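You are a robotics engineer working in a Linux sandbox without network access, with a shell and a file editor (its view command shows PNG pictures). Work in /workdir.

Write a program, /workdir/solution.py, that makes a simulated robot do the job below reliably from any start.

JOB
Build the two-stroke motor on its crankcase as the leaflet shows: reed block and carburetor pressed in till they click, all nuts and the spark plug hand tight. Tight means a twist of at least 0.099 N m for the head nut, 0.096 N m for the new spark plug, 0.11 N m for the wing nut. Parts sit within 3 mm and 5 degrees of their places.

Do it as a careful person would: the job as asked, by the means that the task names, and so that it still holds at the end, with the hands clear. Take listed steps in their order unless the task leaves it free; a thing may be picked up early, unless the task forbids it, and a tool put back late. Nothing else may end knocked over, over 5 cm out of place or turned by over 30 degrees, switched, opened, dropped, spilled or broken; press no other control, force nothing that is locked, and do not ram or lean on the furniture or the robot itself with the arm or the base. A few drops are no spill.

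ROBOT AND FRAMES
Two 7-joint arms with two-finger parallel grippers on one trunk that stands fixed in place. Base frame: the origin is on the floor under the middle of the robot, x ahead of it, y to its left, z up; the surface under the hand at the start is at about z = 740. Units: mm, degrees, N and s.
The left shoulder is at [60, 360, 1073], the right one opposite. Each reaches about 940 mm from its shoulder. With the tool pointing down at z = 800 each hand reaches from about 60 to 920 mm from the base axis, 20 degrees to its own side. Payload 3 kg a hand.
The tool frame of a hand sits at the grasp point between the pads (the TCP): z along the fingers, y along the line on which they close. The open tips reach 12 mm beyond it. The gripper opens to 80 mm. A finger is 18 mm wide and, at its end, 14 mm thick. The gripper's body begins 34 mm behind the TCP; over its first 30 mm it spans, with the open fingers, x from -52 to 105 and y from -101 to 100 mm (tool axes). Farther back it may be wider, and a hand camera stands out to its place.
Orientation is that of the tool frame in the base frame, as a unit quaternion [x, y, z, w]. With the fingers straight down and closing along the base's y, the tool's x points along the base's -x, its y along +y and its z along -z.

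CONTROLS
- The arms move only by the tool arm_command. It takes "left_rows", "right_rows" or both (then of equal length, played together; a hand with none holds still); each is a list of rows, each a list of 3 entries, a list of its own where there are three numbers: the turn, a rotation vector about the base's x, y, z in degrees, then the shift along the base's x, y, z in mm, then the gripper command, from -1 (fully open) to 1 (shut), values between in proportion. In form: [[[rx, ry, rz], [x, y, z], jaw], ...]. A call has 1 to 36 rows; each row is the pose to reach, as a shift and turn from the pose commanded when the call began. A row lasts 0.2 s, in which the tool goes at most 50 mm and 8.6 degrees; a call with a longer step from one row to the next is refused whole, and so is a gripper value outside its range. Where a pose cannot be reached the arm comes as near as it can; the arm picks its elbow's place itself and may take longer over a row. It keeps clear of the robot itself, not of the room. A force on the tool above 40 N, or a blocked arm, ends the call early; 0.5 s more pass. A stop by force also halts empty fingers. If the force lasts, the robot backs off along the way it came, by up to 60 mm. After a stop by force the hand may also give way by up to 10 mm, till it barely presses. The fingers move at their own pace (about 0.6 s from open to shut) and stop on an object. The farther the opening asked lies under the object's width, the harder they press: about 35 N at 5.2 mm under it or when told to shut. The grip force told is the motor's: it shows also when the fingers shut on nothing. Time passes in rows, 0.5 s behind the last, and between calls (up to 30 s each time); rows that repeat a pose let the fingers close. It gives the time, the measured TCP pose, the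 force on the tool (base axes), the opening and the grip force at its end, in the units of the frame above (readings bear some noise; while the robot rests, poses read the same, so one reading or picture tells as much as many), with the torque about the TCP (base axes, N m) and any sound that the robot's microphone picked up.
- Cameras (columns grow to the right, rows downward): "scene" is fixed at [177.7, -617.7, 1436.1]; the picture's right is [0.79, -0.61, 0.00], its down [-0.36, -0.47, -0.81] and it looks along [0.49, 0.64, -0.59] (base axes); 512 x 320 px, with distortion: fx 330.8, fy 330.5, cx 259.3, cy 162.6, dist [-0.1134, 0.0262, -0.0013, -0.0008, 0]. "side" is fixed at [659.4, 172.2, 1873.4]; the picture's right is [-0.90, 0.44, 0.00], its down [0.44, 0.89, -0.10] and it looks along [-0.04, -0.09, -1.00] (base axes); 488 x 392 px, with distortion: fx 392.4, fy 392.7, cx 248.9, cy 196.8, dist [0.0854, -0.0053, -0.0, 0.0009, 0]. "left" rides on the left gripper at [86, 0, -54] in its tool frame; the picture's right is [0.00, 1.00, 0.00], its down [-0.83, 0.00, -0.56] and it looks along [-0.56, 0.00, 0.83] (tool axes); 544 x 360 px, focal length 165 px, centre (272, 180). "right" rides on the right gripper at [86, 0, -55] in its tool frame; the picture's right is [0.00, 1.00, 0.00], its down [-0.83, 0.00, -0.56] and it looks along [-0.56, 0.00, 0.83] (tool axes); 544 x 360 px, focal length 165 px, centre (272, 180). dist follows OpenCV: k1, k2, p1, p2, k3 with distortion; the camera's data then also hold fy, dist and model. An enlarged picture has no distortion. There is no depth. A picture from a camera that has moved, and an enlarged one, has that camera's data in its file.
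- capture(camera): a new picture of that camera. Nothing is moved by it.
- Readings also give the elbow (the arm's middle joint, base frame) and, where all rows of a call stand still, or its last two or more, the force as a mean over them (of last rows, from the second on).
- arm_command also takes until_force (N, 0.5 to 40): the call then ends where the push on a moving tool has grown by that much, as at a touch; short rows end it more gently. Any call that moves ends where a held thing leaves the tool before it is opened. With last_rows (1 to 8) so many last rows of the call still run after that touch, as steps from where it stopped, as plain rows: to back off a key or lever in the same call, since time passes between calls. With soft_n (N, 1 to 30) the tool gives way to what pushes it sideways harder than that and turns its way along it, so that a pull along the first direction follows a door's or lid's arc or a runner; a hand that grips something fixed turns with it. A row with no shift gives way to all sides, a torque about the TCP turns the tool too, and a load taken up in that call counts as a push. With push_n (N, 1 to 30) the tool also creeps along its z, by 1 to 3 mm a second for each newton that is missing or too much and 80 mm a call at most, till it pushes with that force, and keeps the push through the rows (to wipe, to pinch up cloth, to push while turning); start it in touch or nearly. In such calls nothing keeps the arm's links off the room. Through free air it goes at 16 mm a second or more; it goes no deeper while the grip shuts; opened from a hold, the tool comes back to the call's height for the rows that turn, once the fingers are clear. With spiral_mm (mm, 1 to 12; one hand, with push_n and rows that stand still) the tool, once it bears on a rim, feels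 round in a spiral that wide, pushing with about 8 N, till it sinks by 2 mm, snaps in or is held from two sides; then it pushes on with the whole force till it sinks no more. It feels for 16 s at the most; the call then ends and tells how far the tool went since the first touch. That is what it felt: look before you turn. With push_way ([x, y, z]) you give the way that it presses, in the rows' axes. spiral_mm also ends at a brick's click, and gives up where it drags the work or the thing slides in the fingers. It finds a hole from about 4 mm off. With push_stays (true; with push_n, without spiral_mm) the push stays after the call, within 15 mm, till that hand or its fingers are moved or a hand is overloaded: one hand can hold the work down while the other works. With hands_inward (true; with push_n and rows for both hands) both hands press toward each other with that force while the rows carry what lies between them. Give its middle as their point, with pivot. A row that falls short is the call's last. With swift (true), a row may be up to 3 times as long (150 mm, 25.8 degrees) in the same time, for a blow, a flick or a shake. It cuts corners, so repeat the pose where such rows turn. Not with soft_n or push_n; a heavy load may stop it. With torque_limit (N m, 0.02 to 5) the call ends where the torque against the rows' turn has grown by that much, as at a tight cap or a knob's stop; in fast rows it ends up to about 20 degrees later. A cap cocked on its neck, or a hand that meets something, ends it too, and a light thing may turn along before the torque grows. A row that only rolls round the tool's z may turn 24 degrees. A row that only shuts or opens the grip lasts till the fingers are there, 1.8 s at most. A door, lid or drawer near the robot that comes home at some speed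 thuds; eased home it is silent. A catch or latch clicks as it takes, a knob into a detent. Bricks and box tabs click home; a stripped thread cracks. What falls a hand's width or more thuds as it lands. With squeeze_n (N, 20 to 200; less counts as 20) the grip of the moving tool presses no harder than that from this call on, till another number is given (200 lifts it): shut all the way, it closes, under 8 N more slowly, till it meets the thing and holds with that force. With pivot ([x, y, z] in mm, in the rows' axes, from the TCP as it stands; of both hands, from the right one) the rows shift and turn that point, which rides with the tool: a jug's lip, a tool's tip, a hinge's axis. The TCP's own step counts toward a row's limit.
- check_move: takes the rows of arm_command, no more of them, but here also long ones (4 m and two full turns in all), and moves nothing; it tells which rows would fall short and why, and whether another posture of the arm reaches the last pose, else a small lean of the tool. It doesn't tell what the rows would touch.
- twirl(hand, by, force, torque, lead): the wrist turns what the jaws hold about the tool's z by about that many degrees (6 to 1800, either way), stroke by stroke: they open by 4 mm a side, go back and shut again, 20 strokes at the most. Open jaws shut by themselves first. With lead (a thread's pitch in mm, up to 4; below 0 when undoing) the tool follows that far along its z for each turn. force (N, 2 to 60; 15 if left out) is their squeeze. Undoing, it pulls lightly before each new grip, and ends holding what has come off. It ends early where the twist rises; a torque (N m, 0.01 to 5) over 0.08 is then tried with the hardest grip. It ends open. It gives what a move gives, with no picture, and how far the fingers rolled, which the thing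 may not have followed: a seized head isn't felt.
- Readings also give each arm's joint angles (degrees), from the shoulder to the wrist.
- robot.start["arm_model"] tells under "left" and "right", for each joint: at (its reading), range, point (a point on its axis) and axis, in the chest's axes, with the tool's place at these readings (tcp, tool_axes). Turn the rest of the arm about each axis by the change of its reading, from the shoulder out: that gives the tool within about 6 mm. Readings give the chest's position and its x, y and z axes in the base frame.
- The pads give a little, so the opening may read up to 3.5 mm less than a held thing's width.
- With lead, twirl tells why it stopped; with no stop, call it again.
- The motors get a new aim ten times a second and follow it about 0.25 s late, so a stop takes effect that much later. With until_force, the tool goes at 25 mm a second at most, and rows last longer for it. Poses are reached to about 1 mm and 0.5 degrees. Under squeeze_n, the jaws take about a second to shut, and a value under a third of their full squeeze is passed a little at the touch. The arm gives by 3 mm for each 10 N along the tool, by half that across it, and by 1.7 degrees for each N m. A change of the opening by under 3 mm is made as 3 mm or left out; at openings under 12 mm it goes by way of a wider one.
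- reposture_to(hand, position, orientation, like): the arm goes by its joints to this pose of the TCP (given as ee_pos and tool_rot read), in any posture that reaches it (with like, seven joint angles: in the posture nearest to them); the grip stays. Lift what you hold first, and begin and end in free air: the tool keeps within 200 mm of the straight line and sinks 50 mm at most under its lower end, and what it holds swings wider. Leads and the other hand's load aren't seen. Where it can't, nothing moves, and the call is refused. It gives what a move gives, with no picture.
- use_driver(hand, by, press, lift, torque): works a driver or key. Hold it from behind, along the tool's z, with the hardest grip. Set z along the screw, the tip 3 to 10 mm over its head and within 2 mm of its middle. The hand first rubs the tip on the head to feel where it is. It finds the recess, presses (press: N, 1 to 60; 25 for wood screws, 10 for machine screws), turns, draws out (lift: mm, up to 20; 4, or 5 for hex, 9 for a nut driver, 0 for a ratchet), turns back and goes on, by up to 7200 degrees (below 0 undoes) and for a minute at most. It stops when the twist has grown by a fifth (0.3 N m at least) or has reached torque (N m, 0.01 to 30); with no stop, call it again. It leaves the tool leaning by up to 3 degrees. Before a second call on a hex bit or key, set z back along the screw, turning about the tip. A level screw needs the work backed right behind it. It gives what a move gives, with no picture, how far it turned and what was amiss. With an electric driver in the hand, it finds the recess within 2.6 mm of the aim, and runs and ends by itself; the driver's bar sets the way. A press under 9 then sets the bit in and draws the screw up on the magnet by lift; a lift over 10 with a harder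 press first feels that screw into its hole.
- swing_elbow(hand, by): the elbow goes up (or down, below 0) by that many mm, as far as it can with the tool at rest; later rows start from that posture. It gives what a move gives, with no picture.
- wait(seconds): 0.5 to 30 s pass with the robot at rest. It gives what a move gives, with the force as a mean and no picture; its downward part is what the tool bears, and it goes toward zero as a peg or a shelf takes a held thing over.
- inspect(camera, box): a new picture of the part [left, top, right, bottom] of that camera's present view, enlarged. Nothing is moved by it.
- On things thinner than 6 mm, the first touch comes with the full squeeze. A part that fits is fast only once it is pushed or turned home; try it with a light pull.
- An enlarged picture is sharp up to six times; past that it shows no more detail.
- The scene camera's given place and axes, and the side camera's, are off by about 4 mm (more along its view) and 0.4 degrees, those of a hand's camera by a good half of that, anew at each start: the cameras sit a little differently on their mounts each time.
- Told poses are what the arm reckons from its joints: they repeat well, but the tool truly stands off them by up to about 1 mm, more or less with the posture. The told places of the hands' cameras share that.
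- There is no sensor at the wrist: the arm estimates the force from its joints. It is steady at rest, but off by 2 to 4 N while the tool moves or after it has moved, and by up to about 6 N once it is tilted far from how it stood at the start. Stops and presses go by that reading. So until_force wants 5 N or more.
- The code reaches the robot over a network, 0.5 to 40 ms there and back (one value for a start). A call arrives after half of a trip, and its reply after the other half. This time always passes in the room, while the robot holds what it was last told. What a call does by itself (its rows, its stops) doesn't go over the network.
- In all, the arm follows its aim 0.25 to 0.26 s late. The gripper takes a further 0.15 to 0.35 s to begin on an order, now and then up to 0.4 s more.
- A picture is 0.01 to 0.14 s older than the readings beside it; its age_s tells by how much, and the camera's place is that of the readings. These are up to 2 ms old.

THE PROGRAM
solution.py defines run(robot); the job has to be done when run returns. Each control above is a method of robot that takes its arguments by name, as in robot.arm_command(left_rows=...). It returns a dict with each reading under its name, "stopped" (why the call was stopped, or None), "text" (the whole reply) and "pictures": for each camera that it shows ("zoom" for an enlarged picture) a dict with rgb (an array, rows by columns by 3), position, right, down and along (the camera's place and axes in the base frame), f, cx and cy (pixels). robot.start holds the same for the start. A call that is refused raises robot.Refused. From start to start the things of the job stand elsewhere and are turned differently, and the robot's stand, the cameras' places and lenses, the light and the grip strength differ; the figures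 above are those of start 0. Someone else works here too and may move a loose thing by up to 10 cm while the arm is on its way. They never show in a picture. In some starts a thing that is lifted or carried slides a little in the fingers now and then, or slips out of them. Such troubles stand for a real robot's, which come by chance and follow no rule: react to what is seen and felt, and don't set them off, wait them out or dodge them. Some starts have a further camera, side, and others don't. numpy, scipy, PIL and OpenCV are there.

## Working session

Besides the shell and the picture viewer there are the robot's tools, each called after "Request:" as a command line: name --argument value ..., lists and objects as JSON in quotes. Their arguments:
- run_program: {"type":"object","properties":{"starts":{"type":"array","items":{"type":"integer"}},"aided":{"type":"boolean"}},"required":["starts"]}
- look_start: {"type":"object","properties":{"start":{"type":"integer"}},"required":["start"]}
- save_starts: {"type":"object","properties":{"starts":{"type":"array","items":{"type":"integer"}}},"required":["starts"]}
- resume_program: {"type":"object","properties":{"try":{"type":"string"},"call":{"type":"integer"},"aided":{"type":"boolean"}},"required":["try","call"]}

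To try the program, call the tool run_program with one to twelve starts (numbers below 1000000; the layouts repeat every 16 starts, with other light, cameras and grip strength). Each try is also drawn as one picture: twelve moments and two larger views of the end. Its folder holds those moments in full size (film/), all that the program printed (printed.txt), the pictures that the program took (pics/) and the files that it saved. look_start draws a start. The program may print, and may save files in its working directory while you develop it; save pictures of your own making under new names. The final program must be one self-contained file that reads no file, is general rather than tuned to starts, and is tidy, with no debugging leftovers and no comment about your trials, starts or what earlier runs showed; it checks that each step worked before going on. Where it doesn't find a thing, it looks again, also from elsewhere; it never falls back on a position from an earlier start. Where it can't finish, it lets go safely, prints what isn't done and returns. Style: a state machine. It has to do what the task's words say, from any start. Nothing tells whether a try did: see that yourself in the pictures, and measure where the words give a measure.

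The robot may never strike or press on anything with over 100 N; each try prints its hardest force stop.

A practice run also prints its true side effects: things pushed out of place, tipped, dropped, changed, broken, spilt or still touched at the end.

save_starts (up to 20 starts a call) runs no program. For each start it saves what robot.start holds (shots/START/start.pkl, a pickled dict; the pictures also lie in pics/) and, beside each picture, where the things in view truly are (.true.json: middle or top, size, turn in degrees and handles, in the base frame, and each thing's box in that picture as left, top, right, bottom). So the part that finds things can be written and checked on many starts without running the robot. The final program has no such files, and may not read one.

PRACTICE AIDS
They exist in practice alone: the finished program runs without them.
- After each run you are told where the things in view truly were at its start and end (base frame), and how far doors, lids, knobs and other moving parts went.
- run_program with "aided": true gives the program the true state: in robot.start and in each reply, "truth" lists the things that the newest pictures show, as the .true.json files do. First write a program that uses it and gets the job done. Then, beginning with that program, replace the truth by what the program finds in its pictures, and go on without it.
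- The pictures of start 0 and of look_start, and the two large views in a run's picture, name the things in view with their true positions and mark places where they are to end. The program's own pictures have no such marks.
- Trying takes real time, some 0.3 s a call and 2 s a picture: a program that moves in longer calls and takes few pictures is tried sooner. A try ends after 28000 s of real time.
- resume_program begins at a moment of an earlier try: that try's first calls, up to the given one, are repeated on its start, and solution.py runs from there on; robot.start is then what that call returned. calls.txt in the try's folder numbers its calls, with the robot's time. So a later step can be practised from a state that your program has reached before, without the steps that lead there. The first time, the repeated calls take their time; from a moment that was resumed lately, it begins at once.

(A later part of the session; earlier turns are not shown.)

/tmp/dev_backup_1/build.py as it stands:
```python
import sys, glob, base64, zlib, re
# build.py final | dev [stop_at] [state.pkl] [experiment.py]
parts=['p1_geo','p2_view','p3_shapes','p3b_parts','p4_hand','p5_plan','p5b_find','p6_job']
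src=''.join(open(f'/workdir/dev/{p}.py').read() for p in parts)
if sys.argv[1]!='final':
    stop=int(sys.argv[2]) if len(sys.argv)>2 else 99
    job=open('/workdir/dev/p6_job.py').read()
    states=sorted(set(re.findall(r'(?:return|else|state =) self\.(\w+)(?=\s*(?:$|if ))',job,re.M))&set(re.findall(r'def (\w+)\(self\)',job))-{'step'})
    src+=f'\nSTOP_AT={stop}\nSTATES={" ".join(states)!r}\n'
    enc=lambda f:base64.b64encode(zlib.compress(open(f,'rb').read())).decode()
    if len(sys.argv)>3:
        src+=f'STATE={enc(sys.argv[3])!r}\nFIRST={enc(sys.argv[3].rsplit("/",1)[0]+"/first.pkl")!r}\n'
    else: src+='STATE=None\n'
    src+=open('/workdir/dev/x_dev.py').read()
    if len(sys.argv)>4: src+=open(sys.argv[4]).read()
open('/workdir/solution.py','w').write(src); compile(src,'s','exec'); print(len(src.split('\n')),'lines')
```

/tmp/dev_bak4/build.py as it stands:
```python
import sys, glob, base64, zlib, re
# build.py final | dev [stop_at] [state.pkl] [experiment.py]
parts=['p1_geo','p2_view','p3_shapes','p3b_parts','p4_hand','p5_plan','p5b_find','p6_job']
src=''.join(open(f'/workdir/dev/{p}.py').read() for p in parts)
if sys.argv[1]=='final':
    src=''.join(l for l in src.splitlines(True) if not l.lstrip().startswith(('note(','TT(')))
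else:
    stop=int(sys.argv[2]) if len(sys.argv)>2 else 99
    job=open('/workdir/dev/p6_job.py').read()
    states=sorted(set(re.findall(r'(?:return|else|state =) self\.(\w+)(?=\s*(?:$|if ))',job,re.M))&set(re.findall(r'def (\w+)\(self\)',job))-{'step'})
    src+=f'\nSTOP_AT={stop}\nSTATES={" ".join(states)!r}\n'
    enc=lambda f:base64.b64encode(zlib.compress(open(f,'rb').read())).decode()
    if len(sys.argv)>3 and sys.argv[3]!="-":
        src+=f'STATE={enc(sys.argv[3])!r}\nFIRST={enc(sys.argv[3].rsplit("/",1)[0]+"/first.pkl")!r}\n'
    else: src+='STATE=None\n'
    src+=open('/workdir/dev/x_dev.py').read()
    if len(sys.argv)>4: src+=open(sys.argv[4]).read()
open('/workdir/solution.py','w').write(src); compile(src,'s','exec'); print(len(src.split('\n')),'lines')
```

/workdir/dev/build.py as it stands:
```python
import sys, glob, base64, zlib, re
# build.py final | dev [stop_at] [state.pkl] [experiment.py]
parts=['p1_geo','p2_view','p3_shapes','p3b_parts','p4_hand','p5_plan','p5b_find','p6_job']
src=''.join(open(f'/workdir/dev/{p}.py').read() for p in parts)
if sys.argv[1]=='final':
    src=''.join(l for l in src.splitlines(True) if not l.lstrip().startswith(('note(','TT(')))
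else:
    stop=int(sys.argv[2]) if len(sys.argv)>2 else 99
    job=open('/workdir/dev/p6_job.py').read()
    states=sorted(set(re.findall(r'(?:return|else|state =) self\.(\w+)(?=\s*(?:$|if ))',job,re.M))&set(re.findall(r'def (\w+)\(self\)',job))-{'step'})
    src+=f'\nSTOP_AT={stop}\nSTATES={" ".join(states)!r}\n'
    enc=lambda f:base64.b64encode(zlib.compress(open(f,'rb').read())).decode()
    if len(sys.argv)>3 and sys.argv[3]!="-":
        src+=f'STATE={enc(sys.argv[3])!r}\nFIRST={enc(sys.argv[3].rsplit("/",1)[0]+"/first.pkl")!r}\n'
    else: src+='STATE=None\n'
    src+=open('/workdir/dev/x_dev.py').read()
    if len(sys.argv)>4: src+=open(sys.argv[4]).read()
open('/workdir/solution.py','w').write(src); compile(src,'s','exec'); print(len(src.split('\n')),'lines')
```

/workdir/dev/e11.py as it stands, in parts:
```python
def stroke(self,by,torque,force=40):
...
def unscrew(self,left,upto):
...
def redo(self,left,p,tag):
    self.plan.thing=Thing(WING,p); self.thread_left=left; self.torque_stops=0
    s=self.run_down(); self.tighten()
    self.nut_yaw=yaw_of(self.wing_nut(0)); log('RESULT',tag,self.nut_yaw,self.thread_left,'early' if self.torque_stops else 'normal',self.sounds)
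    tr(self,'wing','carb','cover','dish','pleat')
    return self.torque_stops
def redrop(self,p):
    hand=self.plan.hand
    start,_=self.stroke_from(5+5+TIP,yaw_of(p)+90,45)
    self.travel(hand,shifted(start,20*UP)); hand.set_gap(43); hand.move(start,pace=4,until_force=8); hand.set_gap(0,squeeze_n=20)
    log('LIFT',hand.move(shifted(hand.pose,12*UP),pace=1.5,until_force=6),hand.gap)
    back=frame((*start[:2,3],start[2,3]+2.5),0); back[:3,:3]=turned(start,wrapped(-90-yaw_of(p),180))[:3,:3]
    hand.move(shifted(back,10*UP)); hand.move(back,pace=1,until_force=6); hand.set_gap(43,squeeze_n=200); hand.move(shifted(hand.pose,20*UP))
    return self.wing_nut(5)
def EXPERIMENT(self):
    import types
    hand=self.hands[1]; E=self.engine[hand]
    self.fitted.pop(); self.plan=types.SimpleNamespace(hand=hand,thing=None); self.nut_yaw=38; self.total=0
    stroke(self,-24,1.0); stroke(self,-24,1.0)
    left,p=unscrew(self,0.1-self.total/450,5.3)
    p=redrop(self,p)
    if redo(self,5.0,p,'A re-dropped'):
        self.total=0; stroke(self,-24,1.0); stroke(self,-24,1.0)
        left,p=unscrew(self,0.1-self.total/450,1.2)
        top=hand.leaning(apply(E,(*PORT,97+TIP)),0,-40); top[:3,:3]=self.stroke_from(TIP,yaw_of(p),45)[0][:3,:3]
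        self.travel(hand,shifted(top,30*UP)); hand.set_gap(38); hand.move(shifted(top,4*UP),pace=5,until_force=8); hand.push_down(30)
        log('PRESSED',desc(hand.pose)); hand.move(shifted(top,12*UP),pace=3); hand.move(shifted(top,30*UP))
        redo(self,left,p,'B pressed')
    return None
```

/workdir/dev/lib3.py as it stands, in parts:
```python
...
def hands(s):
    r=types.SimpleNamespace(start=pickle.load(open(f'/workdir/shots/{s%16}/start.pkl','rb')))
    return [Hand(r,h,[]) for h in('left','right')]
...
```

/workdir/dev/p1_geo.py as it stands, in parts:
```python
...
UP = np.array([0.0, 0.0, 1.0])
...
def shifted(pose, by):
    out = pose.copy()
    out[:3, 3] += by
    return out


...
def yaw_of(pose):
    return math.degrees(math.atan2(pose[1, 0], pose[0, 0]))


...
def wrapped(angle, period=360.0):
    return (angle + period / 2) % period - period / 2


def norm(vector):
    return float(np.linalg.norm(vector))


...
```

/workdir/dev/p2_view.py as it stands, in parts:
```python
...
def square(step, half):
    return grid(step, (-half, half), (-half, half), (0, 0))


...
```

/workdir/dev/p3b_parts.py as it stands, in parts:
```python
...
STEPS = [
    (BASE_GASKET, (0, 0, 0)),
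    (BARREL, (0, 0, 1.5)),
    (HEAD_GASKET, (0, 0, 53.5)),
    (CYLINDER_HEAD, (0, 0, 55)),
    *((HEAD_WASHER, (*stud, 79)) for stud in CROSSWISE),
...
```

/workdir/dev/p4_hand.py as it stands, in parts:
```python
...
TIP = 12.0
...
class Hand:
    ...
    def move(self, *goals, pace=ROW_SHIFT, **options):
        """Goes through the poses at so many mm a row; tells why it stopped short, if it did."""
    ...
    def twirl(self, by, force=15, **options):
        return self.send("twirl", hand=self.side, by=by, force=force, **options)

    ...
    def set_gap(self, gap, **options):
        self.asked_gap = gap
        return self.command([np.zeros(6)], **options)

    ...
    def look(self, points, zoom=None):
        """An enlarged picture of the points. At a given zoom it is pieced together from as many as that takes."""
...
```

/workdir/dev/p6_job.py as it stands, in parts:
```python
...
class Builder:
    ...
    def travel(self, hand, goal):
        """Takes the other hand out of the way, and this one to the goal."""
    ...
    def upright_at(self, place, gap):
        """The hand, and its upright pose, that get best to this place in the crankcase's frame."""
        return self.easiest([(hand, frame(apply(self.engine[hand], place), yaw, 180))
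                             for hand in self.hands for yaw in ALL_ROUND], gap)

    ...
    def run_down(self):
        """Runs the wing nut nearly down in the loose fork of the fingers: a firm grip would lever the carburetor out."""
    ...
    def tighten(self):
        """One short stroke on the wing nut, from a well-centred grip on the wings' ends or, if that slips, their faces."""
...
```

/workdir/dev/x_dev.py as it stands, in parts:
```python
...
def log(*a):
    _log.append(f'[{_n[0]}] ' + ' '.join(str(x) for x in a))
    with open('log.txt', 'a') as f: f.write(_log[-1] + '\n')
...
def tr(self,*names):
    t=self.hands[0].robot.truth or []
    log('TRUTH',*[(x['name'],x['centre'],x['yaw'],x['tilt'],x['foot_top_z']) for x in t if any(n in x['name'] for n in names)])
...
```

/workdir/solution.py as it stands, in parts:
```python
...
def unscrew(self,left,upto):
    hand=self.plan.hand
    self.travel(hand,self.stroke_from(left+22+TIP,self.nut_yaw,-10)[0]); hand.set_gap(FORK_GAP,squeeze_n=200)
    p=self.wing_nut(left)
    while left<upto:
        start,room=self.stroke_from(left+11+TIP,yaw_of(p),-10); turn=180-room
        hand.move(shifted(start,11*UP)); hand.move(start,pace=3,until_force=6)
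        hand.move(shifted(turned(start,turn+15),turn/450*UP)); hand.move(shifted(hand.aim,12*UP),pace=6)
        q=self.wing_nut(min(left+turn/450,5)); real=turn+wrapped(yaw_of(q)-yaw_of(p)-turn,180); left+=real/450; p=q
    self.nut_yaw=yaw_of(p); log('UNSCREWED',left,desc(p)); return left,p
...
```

```bash
cd /workdir; for r in 200 203; do grep -E "twirl|SCREW" runs/058_start$r/log.txt | sed -E 's/ F \[[^]]*\]//; s/ q \[[^]]*\]//' | cut -c1-230 | head -30; done; grep -n "def twirl" -A22 dev/p4_hand.py; grep -n "^def tr\|^def TT" -A8 dev/x_dev.py | cut -c1-260
```

```text
[240] SCREW head nut 8
[241]     twirl l 0 {'by': 1800, 'force': 15, 'torque': 0.16, 'lead': 1.0} [754.6, 53.3, 921.8] M [0.17, 0.22, 0.07] gap 24.2 0.1 t 430.4 fingers rolled: 1100.0 strokes: 7
[242]     twirl l 0 {'by': 1800, 'force': 15, 'torque': 0.16, 'lead': 1.0} [754.4, 53.2, 919.7] M [0.05, 0.17, 0.08] gap 23.7 0.1 t 490.6 fingers rolled: 900.0 strokes: 6
[243]     twirl l 0 {'by': 1800, 'force': 15, 'torque': 0.16, 'lead': 1.0} [754.9, 52.6, 919.3] M [0.15, 0.19, -0.07] gap 21.8 0.1 t 522.4 fingers rolled: 185.0 strokes: 4 stopped: the twist at the wrist rose to the torque asked f
[244]     twirl l 0 {'by': 1800, 'force': 15, 'torque': 0.16, 'lead': 1.0} [754.9, 52.5, 919.2] M [0.09, 0.14, -0.08] gap 21.8 0.0 t 533.8 fingers rolled: 2.0 strokes: 2 stopped: the twist at the wrist rose to the torque asked for
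[266] SCREW head nut 9
[267]     twirl l 0 {'by': 1800, 'force': 15, 'torque': 0.16, 'lead': 1.0} [715.1, 106.5, 921.1] M [0.25, 0.06, -0.21] gap 24.3 0.0 t 621.7 fingers rolled: 1120.0 strokes: 7
[268]     twirl l 0 {'by': 1800, 'force': 15, 'torque': 0.16, 'lead': 1.0} [714.8, 106.9, 918.7] M [0.07, 0.08, 0.08] gap 23.7 0.1 t 681.7 fingers rolled: 900.0 strokes: 6
[269]     twirl l 0 {'by': 1800, 'force': 15, 'torque': 0.16, 'lead': 1.0} [715.2, 106.9, 918.2] M [0.11, 0.11, -0.11] gap 21.8 0.0 t 705.9 fingers rolled: 135.0 strokes: 3 stopped: the twist at the wrist rose to the torque asked 
[270]     twirl l 0 {'by': 1800, 'force': 15, 'torque': 0.16, 'lead': 1.0} [715.3, 107.0, 918.1] M [-0.05, -0.07, -0.15] gap 21.8 0.0 t 717.0 fingers rolled: 1.0 strokes: 2 stopped: the twist at the wrist rose to the torque asked 
[292] SCREW head nut 10
[293]     twirl l 0 {'by': 1800, 'force': 15, 'torque': 0.16, 'lead': 1.0} [754.5, 107.2, 920.1] M [0.13, 0.19, -0.07] gap 24.3 0.0 t 805.1 fingers rolled: 1110.0 strokes: 7
[294]     twirl l 0 {'by': 1800, 'force': 15, 'torque': 0.16, 'lead': 1.0} [754.6, 107.1, 916.8] M [0.04, 0.08, -0.11] gap 24.3 0.1 t 864.8 fingers rolled: 900.0 strokes: 6
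[295]     twirl l 0 {'by': 1800, 'force': 15, 'torque': 0.16, 'lead': 1.0} [755.0, 106.8, 916.9] M [0.01, 0.02, -0.12] gap 23.7 0.1 t 897.6 fingers rolled: 184.0 strokes: 4 stopped: the twist at the wrist rose to the torque asked 
[296]     twirl l 0 {'by': 1800, 'force': 15, 'torque': 0.16, 'lead': 1.0} [754.8, 107.1, 917.0] M [0.03, 0.29, -0.09] gap 21.8 0.1 t 909.0 fingers rolled: 2.0 strokes: 2 stopped: the twist at the wrist rose to the torque asked fo
[319] SCREW head nut 11
[320]     twirl r 0 {'by': 1800, 'force': 15, 'torque': 0.16, 'lead': 1.0} [715.7, 52.1, 920.5] M [-0.1, -0.05, 0.21] gap 24.3 0.1 t 997.7 fingers rolled: 1000.0 strokes: 7
[321]     twirl r 0 {'by': 1800, 'force': 15, 'torque': 0.16, 'lead': 1.0} [715.0, 52.7, 917.3] M [-0.16, 0.26, 0.11] gap 24.2 0.1 t 1067.3 fingers rolled: 1080.0 strokes: 7
[322]     twirl r 0 {'by': 1800, 'force': 15, 'torque': 0.16, 'lead': 1.0} [715.0, 52.8, 916.4] M [-0.08, 0.0, 0.09] gap 23.7 0.1 t 1090.1 fingers rolled: 111.0 strokes: 3 stopped: the twist at the wrist rose to the torque asked f
[323]     twirl r 0 {'by': 1800, 'force': 15, 'torque': 0.16, 'lead': 1.0} [715.2, 52.9, 916.3] M [-0.3, 0.04, 0.03] gap 21.8 0.1 t 1101.8 fingers rolled: 2.0 strokes: 2 stopped: the twist at the wrist rose to the torque asked for
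[355] SCREW spark plug 12
[356]     twirl l 0 {'by': 1800, 'force': 15, 'torque': 0.16, 'lead': 1.0} [735.3, 79.4, 929.9] M [0.05, 0.2, -0.04] gap 27.4 0.1 t 1211.4 fingers rolled: 1100.0 strokes: 7
[357]     twirl l 0 {'by': 1800, 'force': 15, 'torque': 0.16, 'lead': 1.0} [734.9, 79.5, 928.9] M [-0.12, 0.27, -0.16] gap 26.6 0.0 t 1245.5 fingers rolled: 313.0 strokes: 4 stopped: the twist at the wrist rose to the torque asked
[358]     twirl l 0 {'by': 1800, 'force': 15, 'torque': 0.16, 'lead': 1.0} [735.2, 79.7, 928.8] M [-0.19, 0.22, -0.04] gap 25.4 0.1 t 1256.5 fingers rolled: 1.0 strokes: 2 stopped: the twist at the wrist rose to the torque asked f
[618]     twirl r 0 {'by': 24.0, 'force': 40, 'torque': 0.16} [735.5, -23.0, 935.4] M [-0.21, 0.07, 0.26] gap 45.9 0.0 t 1673.7 fingers rolled: 24.0 strokes: 1
[631]     twirl r 0 {'by': 24.0, 'force': 40, 'torque': 0.16} [735.2, -22.8, 934.8] M [-0.11, 0.24, 0.3] gap 45.9 0.0 t 1689.5 fingers rolled: 24.0 strokes: 1
[646]     twirl r 0 {'by': 24.0, 'force': 40, 'torque': 0.16} [735.0, -22.3, 935.3] M [-0.34, 0.02, 0.21] gap 45.9 0.2 t 1707.3 fingers rolled: 24.0 strokes: 1
[665]     twirl r 0 {'by': 24.0, 'force': 40, 'torque': 0.16} [734.9, -22.5, 935.0] M [-0.24, -0.27, 0.11] gap 45.9 0.1 t 1727.6 fingers rolled: 24.0 strokes: 1
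[678]     twirl r 0 {'by': 24.0, 'force': 40, 'torque': 0.16} [735.1, -21.9, 935.3] M [-0.34, 0.0, 0.11] gap 45.9 0.1 t 1749.9 fingers rolled: 1.0 strokes: 2 stopped: the twist at the wrist rose to the torque asked for
[691]     twirl r 0 {'by': 24.0, 'force': 40, 'torque': 0.16} [734.8, -22.1, 934.7] M [-0.33, -0.02, 0.24] gap 45.9 0.1 t 1771.6 fingers rolled: 2.0 strokes: 2 stopped: the twist at the wrist rose to the torque asked for
[232] SCREW head nut 8
[233]     twirl l 0 {'by': 1800, 'force': 15, 'torque': 0.16, 'lead': 1.0} [755.4, 53.6, 919.6] M [0.21, 0.3, -0.05] gap 24.5 0.0 t 427.3 fingers rolled: 1100.0 strokes: 7
[234]     twirl l 0 {'by': 1800, 'force': 15, 'torque': 0.16, 'lead': 1.0} [755.4, 53.5, 919.3] M [0.12, 0.01, 0.02] gap 23.8 0.0 t 486.8 fingers rolled: 900.0 strokes: 6
[235]     twirl l 0 {'by': 1800, 'force': 15, 'torque': 0.16, 'lead': 1.0} [755.6, 53.5, 918.2] M [0.21, 0.16, 0.04] gap 21.6 0.0 t 519.9 fingers rolled: 185.0 strokes: 4 stopped: the twist at the wrist rose to the torque asked fo
[236]     twirl l 0 {'by': 1800, 'force': 15, 'torque': 0.16, 'lead': 1.0} [755.6, 53.2, 918.2] M [0.11, 0.08, -0.07] gap 21.6 0.2 t 531.6 fingers rolled: 2.0 strokes: 2 stopped: the twist at the wrist rose to the torque asked for
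[273] SCREW head nut 9
[274]     twirl l 0 {'by': 1800, 'force': 15, 'torque': 0.16, 'lead': 1.0} [715.1, 107.9, 921.4] M [0.18, -0.05, -0.05] gap 24.1 0.0 t 646.7 fingers rolled: 1120.0 strokes: 7
[275]     twirl l 0 {'by': 1800, 'force': 15, 'torque': 0.16, 'lead': 1.0} [715.5, 107.2, 920.2] M [0.19, 0.18, -0.01] gap 23.8 0.1 t 706.6 fingers rolled: 900.0 strokes: 6
[276]     twirl l 0 {'by': 1800, 'force': 15, 'torque': 0.16, 'lead': 1.0} [715.5, 107.5, 920.0] M [-0.01, 0.08, -0.04] gap 21.6 0.0 t 730.7 fingers rolled: 136.0 strokes: 3 stopped: the twist at the wrist rose to the torque asked
[277]     twirl l 0 {'by': 1800, 'force': 15, 'torque': 0.16, 'lead': 1.0} [715.1, 106.8, 920.2] M [0.0, 0.19, -0.09] gap 21.6 0.1 t 765.0 fingers rolled: 124.0 strokes: 5 stopped: the twist at the wrist rose to the torque asked f
[314] SCREW head nut 10
[315]     twirl l 0 {'by': 1800, 'force': 15, 'torque': 0.16, 'lead': 1.0} [755.4, 107.6, 920.4] M [-0.17, 0.25, -0.11] gap 24.5 0.1 t 880.5 fingers rolled: 1120.0 strokes: 7
[316]     twirl l 0 {'by': 1800, 'force': 15, 'torque': 0.16, 'lead': 1.0} [755.7, 107.5, 919.5] M [-0.09, 0.16, -0.07] gap 23.8 0.1 t 940.6 fingers rolled: 890.0 strokes: 6
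[317]     twirl l 0 {'by': 1800, 'force': 15, 'torque': 0.16, 'lead': 1.0} [755.6, 107.4, 919.6] M [0.0, -0.05, -0.01] gap 21.2 0.1 t 980.7 fingers rolled: 184.0 strokes: 5 stopped: the twist at the wrist rose to the torque asked 
[318]     twirl l 0 {'by': 1800, 'force': 15, 'torque': 0.16, 'lead': 1.0} [755.5, 107.6, 919.7] M [0.09, 0.06, 0.07] gap 21.6 0.0 t 992.4 fingers rolled: 2.0 strokes: 2 stopped: the twist at the wrist rose to the torque asked for
[339] SCREW head nut 11
[340]     twirl r 0 {'by': 1800, 'force': 15, 'torque': 0.16, 'lead': 1.0} [714.8, 53.4, 918.7] M [-0.01, 0.15, -0.08] gap 24.5 0.1 t 1080.5 fingers rolled: 1000.0 strokes: 7
[341]     twirl r 0 {'by': 1800, 'force': 15, 'torque': 0.16, 'lead': 1.0} [714.7, 53.8, 916.6] M [0.06, 0.22, -0.06] gap 23.8 0.1 t 1140.9 fingers rolled: 900.0 strokes: 6
[342]     twirl r 0 {'by': 1800, 'force': 15, 'torque': 0.16, 'lead': 1.0} [714.6, 53.6, 915.8] M [0.07, 0.14, -0.06] gap 21.6 0.0 t 1175.1 fingers rolled: 286.0 strokes: 4 stopped: the twist at the wrist rose to the torque asked 
[343]     twirl r 0 {'by': 1800, 'force': 15, 'torque': 0.16, 'lead': 1.0} [714.5, 53.5, 915.8] M [0.01, 0.16, -0.19] gap 21.6 0.0 t 1186.5 fingers rolled: 2.0 strokes: 2 stopped: the twist at the wrist rose to the torque asked fo
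[374] SCREW spark plug 12
[375]     twirl l 0 {'by': 1800, 'force': 15, 'torque': 0.16, 'lead': 1.0} [735.4, 80.7, 929.9] M [0.18, 0.06, -0.01] gap 25.6 0.0 t 1296.1 fingers rolled: 1120.0 strokes: 7
[376]     twirl l 0 {'by': 1800, 'force': 15, 'torque': 0.16, 'lead': 1.0} [734.8, 80.0, 930.1] M [-0.04, -0.11, -0.07] gap 25.6 0.0 t 1330.4 fingers rolled: 312.0 strokes: 4 stopped: the twist at the wrist rose to the torque aske
[377]     twirl l 0 {'by': 1800, 'force': 15, 'torque': 0.16, 'lead': 1.0} [735.0, 80.3, 930.0] M [-0.08, -0.05, -0.21] gap 25.6 0.1 t 1342.4 fingers rolled: 2.0 strokes: 2 stopped: the twist at the wrist rose to the torque asked 
[628]     twirl r 0 {'by': 24.0, 'force': 40, 'torque': 0.16} [735.1, -21.7, 934.0] M [-0.15, 0.17, -0.04] gap 45.7 0.1 t 1746.8 fingers rolled: 0.0 strokes: 2 stopped: the twist at the wrist rose to the torque asked for
[641]     twirl r 0 {'by': 24.0, 'force': 40, 'torque': 0.16} [735.2, -22.0, 934.1] M [0.05, 0.11, -0.08] gap 45.7 0.0 t 1768.1 fingers rolled: 1.0 strokes: 2 stopped: the twist at the wrist rose to the torque asked for
177:    def twirl(self, by, force=15, **options):
178-        return self.send("twirl", hand=self.side, by=by, force=force, **options)
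179-
180-    def push_down(self, force):
181-        """Presses straight down until the force is reached. The aim leans inward, as the arm gives outward under load."""
182-        way = 0.08 * self.inward(self.pose[:3, 3], UP) - UP
183-        return self.move(shifted(self.aim, (8 + 0.6 * force) * way), pace=0.75, until_force=force)
184-
185-    def set_gap(self, gap, **options):
186-        self.asked_gap = gap
187-        return self.command([np.zeros(6)], **options)
188-
189-    # Looking
190-
191-    def settle_mount(self, poses, views):
192-        """Parts the camera's told place into its mount on the tool and an offset that is the same at all poses."""
193-        rows = np.vstack([np.hstack([pose[:3, :3], np.eye(3)[:, :2]]) for pose in poses])
194-        apart = np.concatenate([(view.told - pose)[:3, 3] for pose, view in zip(poses, views)])
195-        self.mount[:3, 3], self.offset[:2] = np.split(np.linalg.lstsq(rows, apart, rcond=None)[0], [3])
196-        turns = Rotation.from_matrix([pose[:3, :3].T @ view.told[:3, :3] for pose, view in zip(poses, views)])
197-        self.mount[:3, :3] = turns.mean().as_matrix()
198-        for view in views:
199-            view.told = view.pose = shifted(view.told, -self.offset)
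55:def track(view, shape, poses, *a, **kw):
56-    out = _track(view, shape, poses, *a, **kw)
57-    show([view], shape, poses[0], out[0], sys._getframe(1).f_code.co_name)
58-    return out
59-QUIET = False
60-_look = Hand.look
61-def look(self, *a, **kw):
62-    v = _look(self, *a, **kw)
63-    with open('views.pkl', 'ab') as f:
--
121:def tr(self,*names):
122-    t=self.hands[0].robot.truth or []
123-    log('TRUTH',*[(x['name'],x['centre'],x['yaw'],x['tilt'],x['foot_top_z']) for x in t if any(n in x['name'] for n in names)])
124:def TT(self,hand):
125-    tr(self,'wing','carb','reed','cover')
```

```bash
cd /workdir; python - <<'E'
s=open('dev/e11.py').read()
head=s[:s.index('def EXPERIMENT')].replace("wrapped(-90-yaw_of(p),180)","FLIP(self,p)").replace("s=self.run_down(); self.tighten()","s=self.run_down()")
new='''
def true_yaw(self,name,place=None):
    t=[x for x in self.hands[0].robot.truth or [] if name in x['name'] and (place is None or norm(np.array(x['centre'][:2])-place[:2])<8)]
    return t[0]['yaw'] if t else None
def FLIP(self,p):
    y=true_yaw(self,'wing'); d=wrapped(-90-y,360); log('FLIP',y,d); return d
def head_curve(self):
    hand,goal=self.upright_at(np.array(STEPS[11][1])+(2+TIP)*UP,25); self.plan.hand=hand
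    self.travel(hand,shifted(goal,55*UP)); hand.set_gap(25); hand.move(goal,pace=4,until_force=8)
    def see(tag):
        hand.look(goal[:3,3]-12*UP+square(12,12)); log('HEADNUT',tag,true_yaw(self,'head nut',goal[:3,3]),hand.reading['text'][-1:])
    see('start'); hand.twirl(-150,30,torque=1.0); see('loosened')
    for t in (0.02,0.04,0.07,0.10,0.13,0.16,0.2,0.25):
        stop=hand.twirl(170,30,torque=t); see((t,stop))
    hand.set_gap(25); hand.move(shifted(hand.pose,60*UP))
def EXPERIMENT(self):
    import types
    self.fitted.pop(); self.plan=types.SimpleNamespace(hand=None,thing=None); self.nut_yaw=38; self.total=0
    try: head_curve(self)
    except Exception as e: log('ERR',traceback.format_exc())
    hand=self.plan.hand=self.hands[1]
    stroke(self,-24,1.0); stroke(self,-24,1.0)
    left,p=unscrew(self,0.1-self.total/450,5.3)
    p=redrop(self,p)
    redo(self,5.0,p,'A re-dropped'); self.total=0
    n=0
    for t in (0.11,0.16,0.2,0.25,0.3,0.36):
        while n<17:
            n+=1
            if 'torque' in str(stroke(self,24,t)): break
    tr(self,'wing','carb','cover','dish','pleat')
    return None
'''
open('dev/e12.py','w').write(head+new)
E
grep -n "def redrop" -A9 dev/e12.py; python dev/build.py dev 99 runs/058_start203/state_647.pkl dev/e12.py; grep -n "class Hand" -A75 dev/p4_hand.py | sed -n 1,110p
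```

```text
39:def redrop(self,p):
40-    hand=self.plan.hand
41-    start,_=self.stroke_from(5+5+TIP,yaw_of(p)+90,45)
42-    self.travel(hand,shifted(start,20*UP)); hand.set_gap(43); hand.move(start,pace=4,until_force=8); hand.set_gap(0,squeeze_n=20)
43-    log('LIFT',hand.move(shifted(hand.pose,12*UP),pace=1.5,until_force=6),hand.gap)
44-    back=frame((*start[:2,3],start[2,3]+2.5),0); back[:3,:3]=turned(start,FLIP(self,p))[:3,:3]
45-    hand.move(shifted(back,10*UP)); hand.move(back,pace=1,until_force=6); hand.set_gap(43,squeeze_n=200); hand.move(shifted(hand.pose,20*UP))
46-    return self.wing_nut(5)
47-
48-def true_yaw(self,name,place=None):
2175 lines
26:class Hand:
27-    """One arm with its gripper and camera."""
28-
29-    def __init__(self, robot, side, sounds):
30-        self.robot, self.side, self.sign, self.sounds = robot, side, 1 if side == "left" else -1, sounds
31-        self.reading = robot.start
32-        model = robot.start["arm_model"][side]
33-        chest = np.array(robot.start["chest axes"], float)
34-        self.shoulder = np.array(robot.start["chest position"], float) + np.array(model["point"][0]) @ chest
35-        self.roll_range = model["range"][-1]
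36-        self.correction, self.offset = np.eye(4), np.zeros(3)
37-        self.first_view = View(robot.start["pictures"][side], self.correction)
38-        self.mount = inverse(self.pose) @ self.first_view.told
39-        self.asked_gap, self.aim, self.calibrated = FULL_GAP, self.pose, False
40-        self.rest = self.leaning(self.shoulder + (330, -self.sign * 30, 40), 0, 0)
41-
42-    @property
43-    def pose(self):
44-        pose = frame(self.reading[self.side + "_ee_pos"])
45-        pose[:3, :3] = Rotation.from_quat(self.reading[self.side + "_tool_rot"]).as_matrix()
46-        return pose
47-
48-    @property
49-    def gap(self):
50-        return float(self.reading[self.side + "_finger_gap"])
51-
52-    @property
53-    def askew(self):
54-        """Whether the upper arm has rolled far from its usual posture, in which the elbow is up."""
55-        return abs(self.reading[self.side + "_joint angles"][2]) > 45
56-
57-    # What the arm can reach
58-
59-    def inward(self, place, axis):
60-        """The direction across the tool's axis in which the wrist joint lies."""
61-        way = self.shoulder - place
62-        return unit(way - (way @ axis) * axis)
63-
64-    def wrist(self, pose):
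65-        return pose[:3, 3] - WRIST_BACK * pose[:3, 2] + WRIST_ASIDE * self.inward(pose[:3, 3], pose[:3, 2])
66-
67-    def spare_reach(self, pose):
68-        return UPPER_ARM + FOREARM - norm(self.wrist(pose) - self.shoulder)
69-
70-    def within_reach(self, pose, spare):
71-        """The pose, drawn in toward the shoulder where it is too far."""
72-        while self.spare_reach(pose) < spare and norm((pose[:3, 3] - self.shoulder)[:2]) > 300:
73-            pose = shifted(pose, 3 * self.inward(pose[:3, 3], UP))
74-        return pose
75-
76-    def forearm(self, pose):
77-        """The forearm's frame at the wrist with the elbow up (z along it, y toward its side cover), and the wrist's bend."""
78-        out = frame(self.wrist(pose))
79-        way, axis = out[:3, 3] - self.shoulder, pose[:3, 2]
80-        dip = math.acos(min(1.0, (FOREARM ** 2 + way @ way - UPPER_ARM ** 2) / (2 * FOREARM * norm(way)))) + FOREARM_KINK
81-        across = unit(np.cross(UP, way))
82-        along = math.cos(dip) * unit(way) + math.sin(dip) * np.cross(across, unit(way))
83-        hinge = np.cross(along, axis)
84-        cover = -self.sign * unit(hinge)
85-        out[:3, :3] = np.column_stack([np.cross(cover, along), cover, along])
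86-        return out, math.degrees(math.atan2(hinge @ across, along @ axis))
87-
88-    def roll(self, pose):
89-        """The angle that the last joint takes at this pose."""
90-        inward = self.inward(pose[:3, 3], pose[:3, 2])
91-        angle = self.sign * math.degrees(math.atan2(inward @ pose[:3, 1], inward @ pose[:3, 0]))
92-        middle = sum(self.roll_range) / 2
93-        return middle + wrapped(angle - middle)
94-
95-    def spare_roll(self, pose):
96-        roll = self.roll(pose)
97-        return min(roll - self.roll_range[0], self.roll_range[1] - roll)
98-
99-    def posed(self, place, axis, roll):
100-        axis = unit(np.asarray(axis, float))
101-        inward, pose = self.inward(place, axis), frame(place)
```

```bash
cd /workdir; sed -i "s/    while left<upto:/    while left<upto or abs(wrapped(true_yaw(self,'wing')+90,360))>90:/" dev/e12.py; python dev/build.py dev 99 runs/058_start203/state_647.pkl dev/e12.py; python -m py_compile solution.py; grep -n "def wrapped" -A4 dev/p1_geo.py
```

```text
2175 lines
63:def wrapped(angle, period=360.0):
64-    return (angle + period / 2) % period - period / 2
65-
66-
67-def norm(vector):
```

Request:
resume_program --try "058_start203" --call 647 --aided true

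```text
start 203: the program ran to its end; ended at 2539 s after 474 calls; force stops 1, the hardest at 47 N; side effects: none; picture: runs/063_start203/film.png
truly, at the start (base frame, mm): base gasket middle [687.0, 360.0, 761.0], turned -76.0 degrees; finned cylinder middle [859.0, 227.0, 766.0], turned -85.0 degrees; head gasket middle [716.0, 244.0, 761.0], turned -76.0 degrees; cylinder head middle [848.0, 410.0, 754.0], turned -58.0 degrees; head washer middle [613.0, 357.0, 760.0], turned -76.0 degrees; head washer middle [625.0, 309.0, 760.0], turned -76.0 degrees; head washer middle [638.0, 260.0, 760.0], turned -76.0 degrees; head washer middle [650.0, 212.0, 760.0], turned -76.0 degrees; filter dish middle [743.0, -148.0, 745.0], turned -61.0 degrees; pleated filter middle [744.0, -230.0, 754.0], turned -92.0 degrees; filter cover middle [746.0, -328.0, 745.0], turned -89.0 degrees; head nut middle [574.0, -71.0, 746.0], turned -59.0 degrees; head nut middle [656.0, -172.0, 746.0], turned -62.0 degrees; head nut middle [690.0, -231.0, 746.0], turned -82.0 degrees; head nut middle [588.0, -231.0, 746.0], turned -53.0 degrees; new spark plug middle [896.0, -179.0, 789.0], turned -113.0 degrees
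truly, at the end (base frame, mm): finned cylinder middle [735.0, 88.0, 848.0], turned -90.0 degrees; cylinder head middle [735.0, 80.0, 889.0], turned -90.0 degrees; head washer middle [715.0, 53.0, 901.0], turned 14.0 degrees; head washer middle [755.0, 107.0, 901.0], turned 14.0 degrees; head washer middle [715.0, 107.0, 901.0], turned -17.0 degrees; head washer middle [755.0, 54.0, 901.0], turned -31.0 degrees; filter dish middle [735.0, -21.0, 889.0], turned -80.0 degrees; pleated filter middle [735.0, -22.0, 900.0], turned -79.0 degrees; filter cover middle [735.0, -22.0, 912.0], turned 29.0 degrees; head nut middle [755.0, 53.0, 909.0], turned -41.0 degrees; head nut middle [715.0, 107.0, 909.0], turned -27.0 degrees; head nut middle [715.0, 53.0, 909.0], turned 113.0 degrees; head nut middle [755.0, 107.0, 909.0], turned -33.0 degrees; new spark plug middle [735.0, 81.0, 926.0], turned -135.0 degrees; reed block middle [735.0, -22.0, 820.0], turned -92.0 degrees; small carburetor middle [735.0, -36.0, 879.0], turned -90.0 degrees
```

```bash
cd /workdir; grep -E "RESULT|UNSCREWED|STROKE|PRESSED|LIFT|heard|PRINT|twirl|turned by|HEADNUT|FLIP|ERR|stopped in.*exceed" runs/063_start203/log.txt | sed -E 's/ F \[[^]]*\]//; s/ q \[[^]]*\]//' | cut -c1-260 | head -120
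```

```text
[652] HEADNUT start -47.0 ]
[653]     twirl r 0 {'by': -150, 'force': 30, 'torque': 1.0} [719.4, 35.6, 918.3] M [0.07, 0.17, 0.02] gap 39.2 0.1 t 1808.1 stopped: the force on the tool passed its limit at 47 N (the readings are from after the stop); the commanded pose is now the measured 
[654] HEADNUT loosened 113.0 3
[655]     twirl r 0 {'by': 170, 'force': 30, 'torque': 0.02} [721.7, 37.3, 918.3] M [0.14, 0.02, -0.17] gap 0.0 27.9 t 1810.7 fingers rolled: 0.0 strokes: 0 stopped: the jaws are shut, and hold nothing
[656] HEADNUT (0.02, 'the jaws are shut, and hold nothing') 113.0 g
[657]     twirl r 0 {'by': 170, 'force': 30, 'torque': 0.04} [721.7, 37.3, 918.3] M [0.16, 0.03, -0.17] gap 0.0 27.5 t 1812.7 fingers rolled: 0.0 strokes: 0 stopped: the jaws are shut, and hold nothing
[658] HEADNUT (0.04, 'the jaws are shut, and hold nothing') 113.0 g
[659]     twirl r 0 {'by': 170, 'force': 30, 'torque': 0.07} [721.7, 37.3, 918.2] M [0.13, 0.03, -0.17] gap 0.0 28.5 t 1814.8 fingers rolled: 0.0 strokes: 0 stopped: the jaws are shut, and hold nothing
[660] HEADNUT (0.07, 'the jaws are shut, and hold nothing') 113.0 g
[661]     twirl r 0 {'by': 170, 'force': 30, 'torque': 0.1} [721.7, 37.3, 918.2] M [0.13, 0.02, -0.18] gap 0.0 28.1 t 1816.8 fingers rolled: 0.0 strokes: 0 stopped: the jaws are shut, and hold nothing
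[662] HEADNUT (0.1, 'the jaws are shut, and hold nothing') 113.0 g
[663]     twirl r 0 {'by': 170, 'force': 30, 'torque': 0.13} [721.7, 37.3, 918.3] M [0.13, 0.04, -0.18] gap 0.0 28.0 t 1818.8 fingers rolled: 0.0 strokes: 0 stopped: the jaws are shut, and hold nothing
[664] HEADNUT (0.13, 'the jaws are shut, and hold nothing') 113.0 g
[665]     twirl r 0 {'by': 170, 'force': 30, 'torque': 0.16} [721.7, 37.3, 918.2] M [0.15, 0.02, -0.18] gap 0.0 27.9 t 1820.9 fingers rolled: 0.0 strokes: 0 stopped: the jaws are shut, and hold nothing
[666] HEADNUT (0.16, 'the jaws are shut, and hold nothing') 113.0 g
[667]     twirl r 0 {'by': 170, 'force': 30, 'torque': 0.2} [721.7, 37.3, 918.3] M [0.17, 0.02, -0.18] gap 0.0 28.3 t 1822.9 fingers rolled: 0.0 strokes: 0 stopped: the jaws are shut, and hold nothing
[668] HEADNUT (0.2, 'the jaws are shut, and hold nothing') 113.0 g
[669]     twirl r 0 {'by': 170, 'force': 30, 'torque': 0.25} [721.7, 37.3, 918.2] M [0.14, 0.01, -0.17] gap 0.0 28.1 t 1824.9 fingers rolled: 0.0 strokes: 0 stopped: the jaws are shut, and hold nothing
[670] HEADNUT (0.25, 'the jaws are shut, and hold nothing') 113.0 g
[681]     twirl r 0 {'by': -24, 'force': 40, 'torque': 1.0} [735.3, -21.6, 933.9] M [-0.03, -0.06, -0.09] gap 45.7 0.0 t 1839.4 fingers rolled: -24.0 strokes: 1
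[684] STROKE -24 1.0 turned -23.6 total -23.6 yaw 63.0 None ['snap', 'snap']
[693]     twirl r 0 {'by': -24, 'force': 40, 'torque': 1.0} [735.0, -21.6, 934.3] M [-0.15, 0.08, -0.04] gap 45.7 0.0 t 1853.4 fingers rolled: -24.0 strokes: 1
[696] STROKE -24 1.0 turned -23.9 total -47.6 yaw 87.1 None ['snap', 'snap']
[788] UNSCREWED 5.339209003717533 (735.06,-21.86,920.87) y-28.5 t0.0
[793] LIFT None 29.9
[793] FLIP -29.0 -61.0
[807]   NOTE turned by 85.52 lag 6.24
[816]   NOTE turned by 189.51 lag -3.27
[824]   NOTE turned by 180.26 lag -3.53
[832]   NOTE turned by 179.89 lag -3.41
[840]   NOTE turned by 180.73 lag -4.14
[848]   NOTE turned by 179.18 lag -3.33
[856]   NOTE turned by 180.21 lag -3.54
[864]   NOTE turned by 179.64 lag -3.18
[872]   NOTE turned by 180.24 lag -3.43
[880]   NOTE turned by 180.38 lag -3.81
[888]   NOTE turned by 179.52 lag -3.33
[896]   NOTE turned by 180.07 lag -3.4
[903]   NOTE turned by 122.55 lag 7.29
[904] RESULT A re-dropped 33.622765101933666 0.11619954230295432 normal ['snap', 'snap']
[913]     twirl r 0 {'by': 24, 'force': 40, 'torque': 0.11} [735.3, -22.0, 933.6] M [0.06, 0.0, -0.01] gap 45.7 0.2 t 2276.3 fingers rolled: 0.0 strokes: 2 stopped: the twist at the wrist rose to the torque asked for
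[916] STROKE 24 0.11 turned -3.5 total -3.5 yaw 37.1 the twist at the wrist rose to ['snap', 'snap']
[926]     twirl r 0 {'by': 24, 'force': 40, 'torque': 0.16} [735.4, -22.4, 933.9] M [-0.03, 0.15, -0.05] gap 46.4 0.1 t 2297.4 fingers rolled: 1.0 strokes: 2 stopped: the twist at the wrist rose to the torque asked for
[929] STROKE 24 0.16 turned -3.3 total -6.8 yaw 40.6 the twist at the wrist rose to ['snap', 'snap']
[941]     twirl r 0 {'by': 24, 'force': 40, 'torque': 0.2} [735.2, -22.1, 934.0] M [-0.01, -0.11, -0.08] gap 45.7 0.1 t 2320.1 fingers rolled: 1.0 strokes: 2 stopped: the twist at the wrist rose to the torque asked for
[944] STROKE 24 0.2 turned -0.7 total -7.5 yaw 41.3 the twist at the wrist rose to ['snap', 'snap']
[953]     twirl r 0 {'by': 24, 'force': 40, 'torque': 0.25} [735.4, -22.2, 934.1] M [0.06, 0.05, -0.07] gap 45.7 0.1 t 2340.7 fingers rolled: 1.0 strokes: 2 stopped: the twist at the wrist rose to the torque asked for
[956] STROKE 24 0.25 turned 1.6 total -6.0 yaw 39.7 the twist at the wrist rose to ['snap', 'snap']
[970]     twirl r 0 {'by': 24, 'force': 40, 'torque': 0.3} [735.3, -22.1, 933.9] M [0.13, 0.0, -0.05] gap 46.1 0.1 t 2358.4 fingers rolled: 24.0 strokes: 1
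[973] STROKE 24 0.3 turned 3.6 total -2.3 yaw 36.2 None ['snap', 'snap']
[982]     twirl r 0 {'by': 24, 'force': 40, 'torque': 0.3} [735.2, -22.2, 933.7] M [-0.05, 0.14, -0.06] gap 46.1 0.1 t 2372.7 fingers rolled: 24.0 strokes: 1
[985] STROKE 24 0.3 turned 1.3 total -1.1 yaw 35.1 None ['snap', 'snap']
[994]     twirl r 0 {'by': 24, 'force': 40, 'torque': 0.3} [735.0, -21.8, 933.5] M [0.05, 0.12, 0.01] gap 46.1 0.0 t 2387.4 fingers rolled: 24.0 strokes: 1
[997] STROKE 24 0.3 turned 0.4 total -0.7 yaw 34.8 None ['snap', 'snap']
[1006]     twirl r 0 {'by': 24, 'force': 40, 'torque': 0.3} [735.3, -21.8, 934.2] M [0.04, 0.11, -0.02] gap 45.7 0.0 t 2402.1 fingers rolled: 24.0 strokes: 1
[1009] STROKE 24 0.3 turned 0.7 total 0.1 yaw 34.2 None ['snap', 'snap']
[1019]     twirl r 0 {'by': 24, 'force': 40, 'torque': 0.3} [735.1, -22.3, 934.0] M [0.0, -0.13, -0.09] gap 46.4 0.1 t 2417.4 fingers rolled: 24.0 strokes: 1
[1022] STROKE 24 0.3 turned 0.7 total 0.7 yaw 33.8 None ['snap', 'snap']
[1032]     twirl r 0 {'by': 24, 'force': 40, 'torque': 0.3} [734.8, -21.8, 934.3] M [0.07, 0.05, -0.05] gap 45.7 0.1 t 2432.8 fingers rolled: 24.0 strokes: 1
[1035] STROKE 24 0.3 turned 1.0 total 1.8 yaw 33.0 None ['snap', 'snap']
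[1044]     twirl r 0 {'by': 24, 'force': 40, 'torque': 0.3} [735.4, -22.1, 934.3] M [-0.11, 0.12, -0.07] gap 45.7 0.1 t 2447.3 fingers rolled: 24.0 strokes: 1
[1047] STROKE 24 0.3 turned 0.4 total 2.2 yaw 32.6 None ['snap', 'snap']
[1056]     twirl r 0 {'by': 24, 'force': 40, 'torque': 0.3} [735.1, -21.9, 934.1] M [0.15, 0.04, -0.05] gap 46.1 0.1 t 2461.8 fingers rolled: 24.0 strokes: 1
[1059] STROKE 24 0.3 turned 1.0 total 3.2 yaw 31.8 None ['snap', 'snap']
[1069]     twirl r 0 {'by': 24, 'force': 40, 'torque': 0.3} [735.0, -22.3, 933.1] M [-0.15, 0.11, -0.02] gap 46.4 0.0 t 2477.1 fingers rolled: 24.0 strokes: 1
[1072] STROKE 24 0.3 turned 0.3 total 3.5 yaw 31.7 None ['snap', 'snap']
[1081]     twirl r 0 {'by': 24, 'force': 40, 'torque': 0.3} [734.8, -22.0, 934.6] M [-0.06, 0.02, -0.03] gap 45.7 0.0 t 2491.9 fingers rolled: 24.0 strokes: 1
[1084] STROKE 24 0.3 turned 0.4 total 3.9 yaw 31.3 None ['snap', 'snap']
[1093]     twirl r 0 {'by': 24, 'force': 40, 'torque': 0.3} [735.2, -22.2, 933.9] M [0.04, -0.03, -0.08] gap 45.7 0.1 t 2506.4 fingers rolled: 24.0 strokes: 1
[1096] STROKE 24 0.3 turned 0.3 total 4.3 yaw 31.1 None ['snap', 'snap']
[1105]     twirl r 0 {'by': 24, 'force': 40, 'torque': 0.3} [734.9, -22.5, 933.4] M [-0.11, 0.08, -0.04] gap 45.7 0.1 t 2521.2 fingers rolled: 24.0 strokes: 1
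[1108] STROKE 24 0.3 turned 0.4 total 4.6 yaw 30.7 None ['snap', 'snap']
[1118]     twirl r 0 {'by': 24, 'force': 40, 'torque': 0.3} [735.1, -22.0, 934.6] M [0.01, 0.04, -0.13] gap 45.7 0.0 t 2536.8 fingers rolled: 24.0 strokes: 1
[1121] STROKE 24 0.3 turned 0.4 total 5.1 yaw 30.4 None ['snap', 'snap']
```

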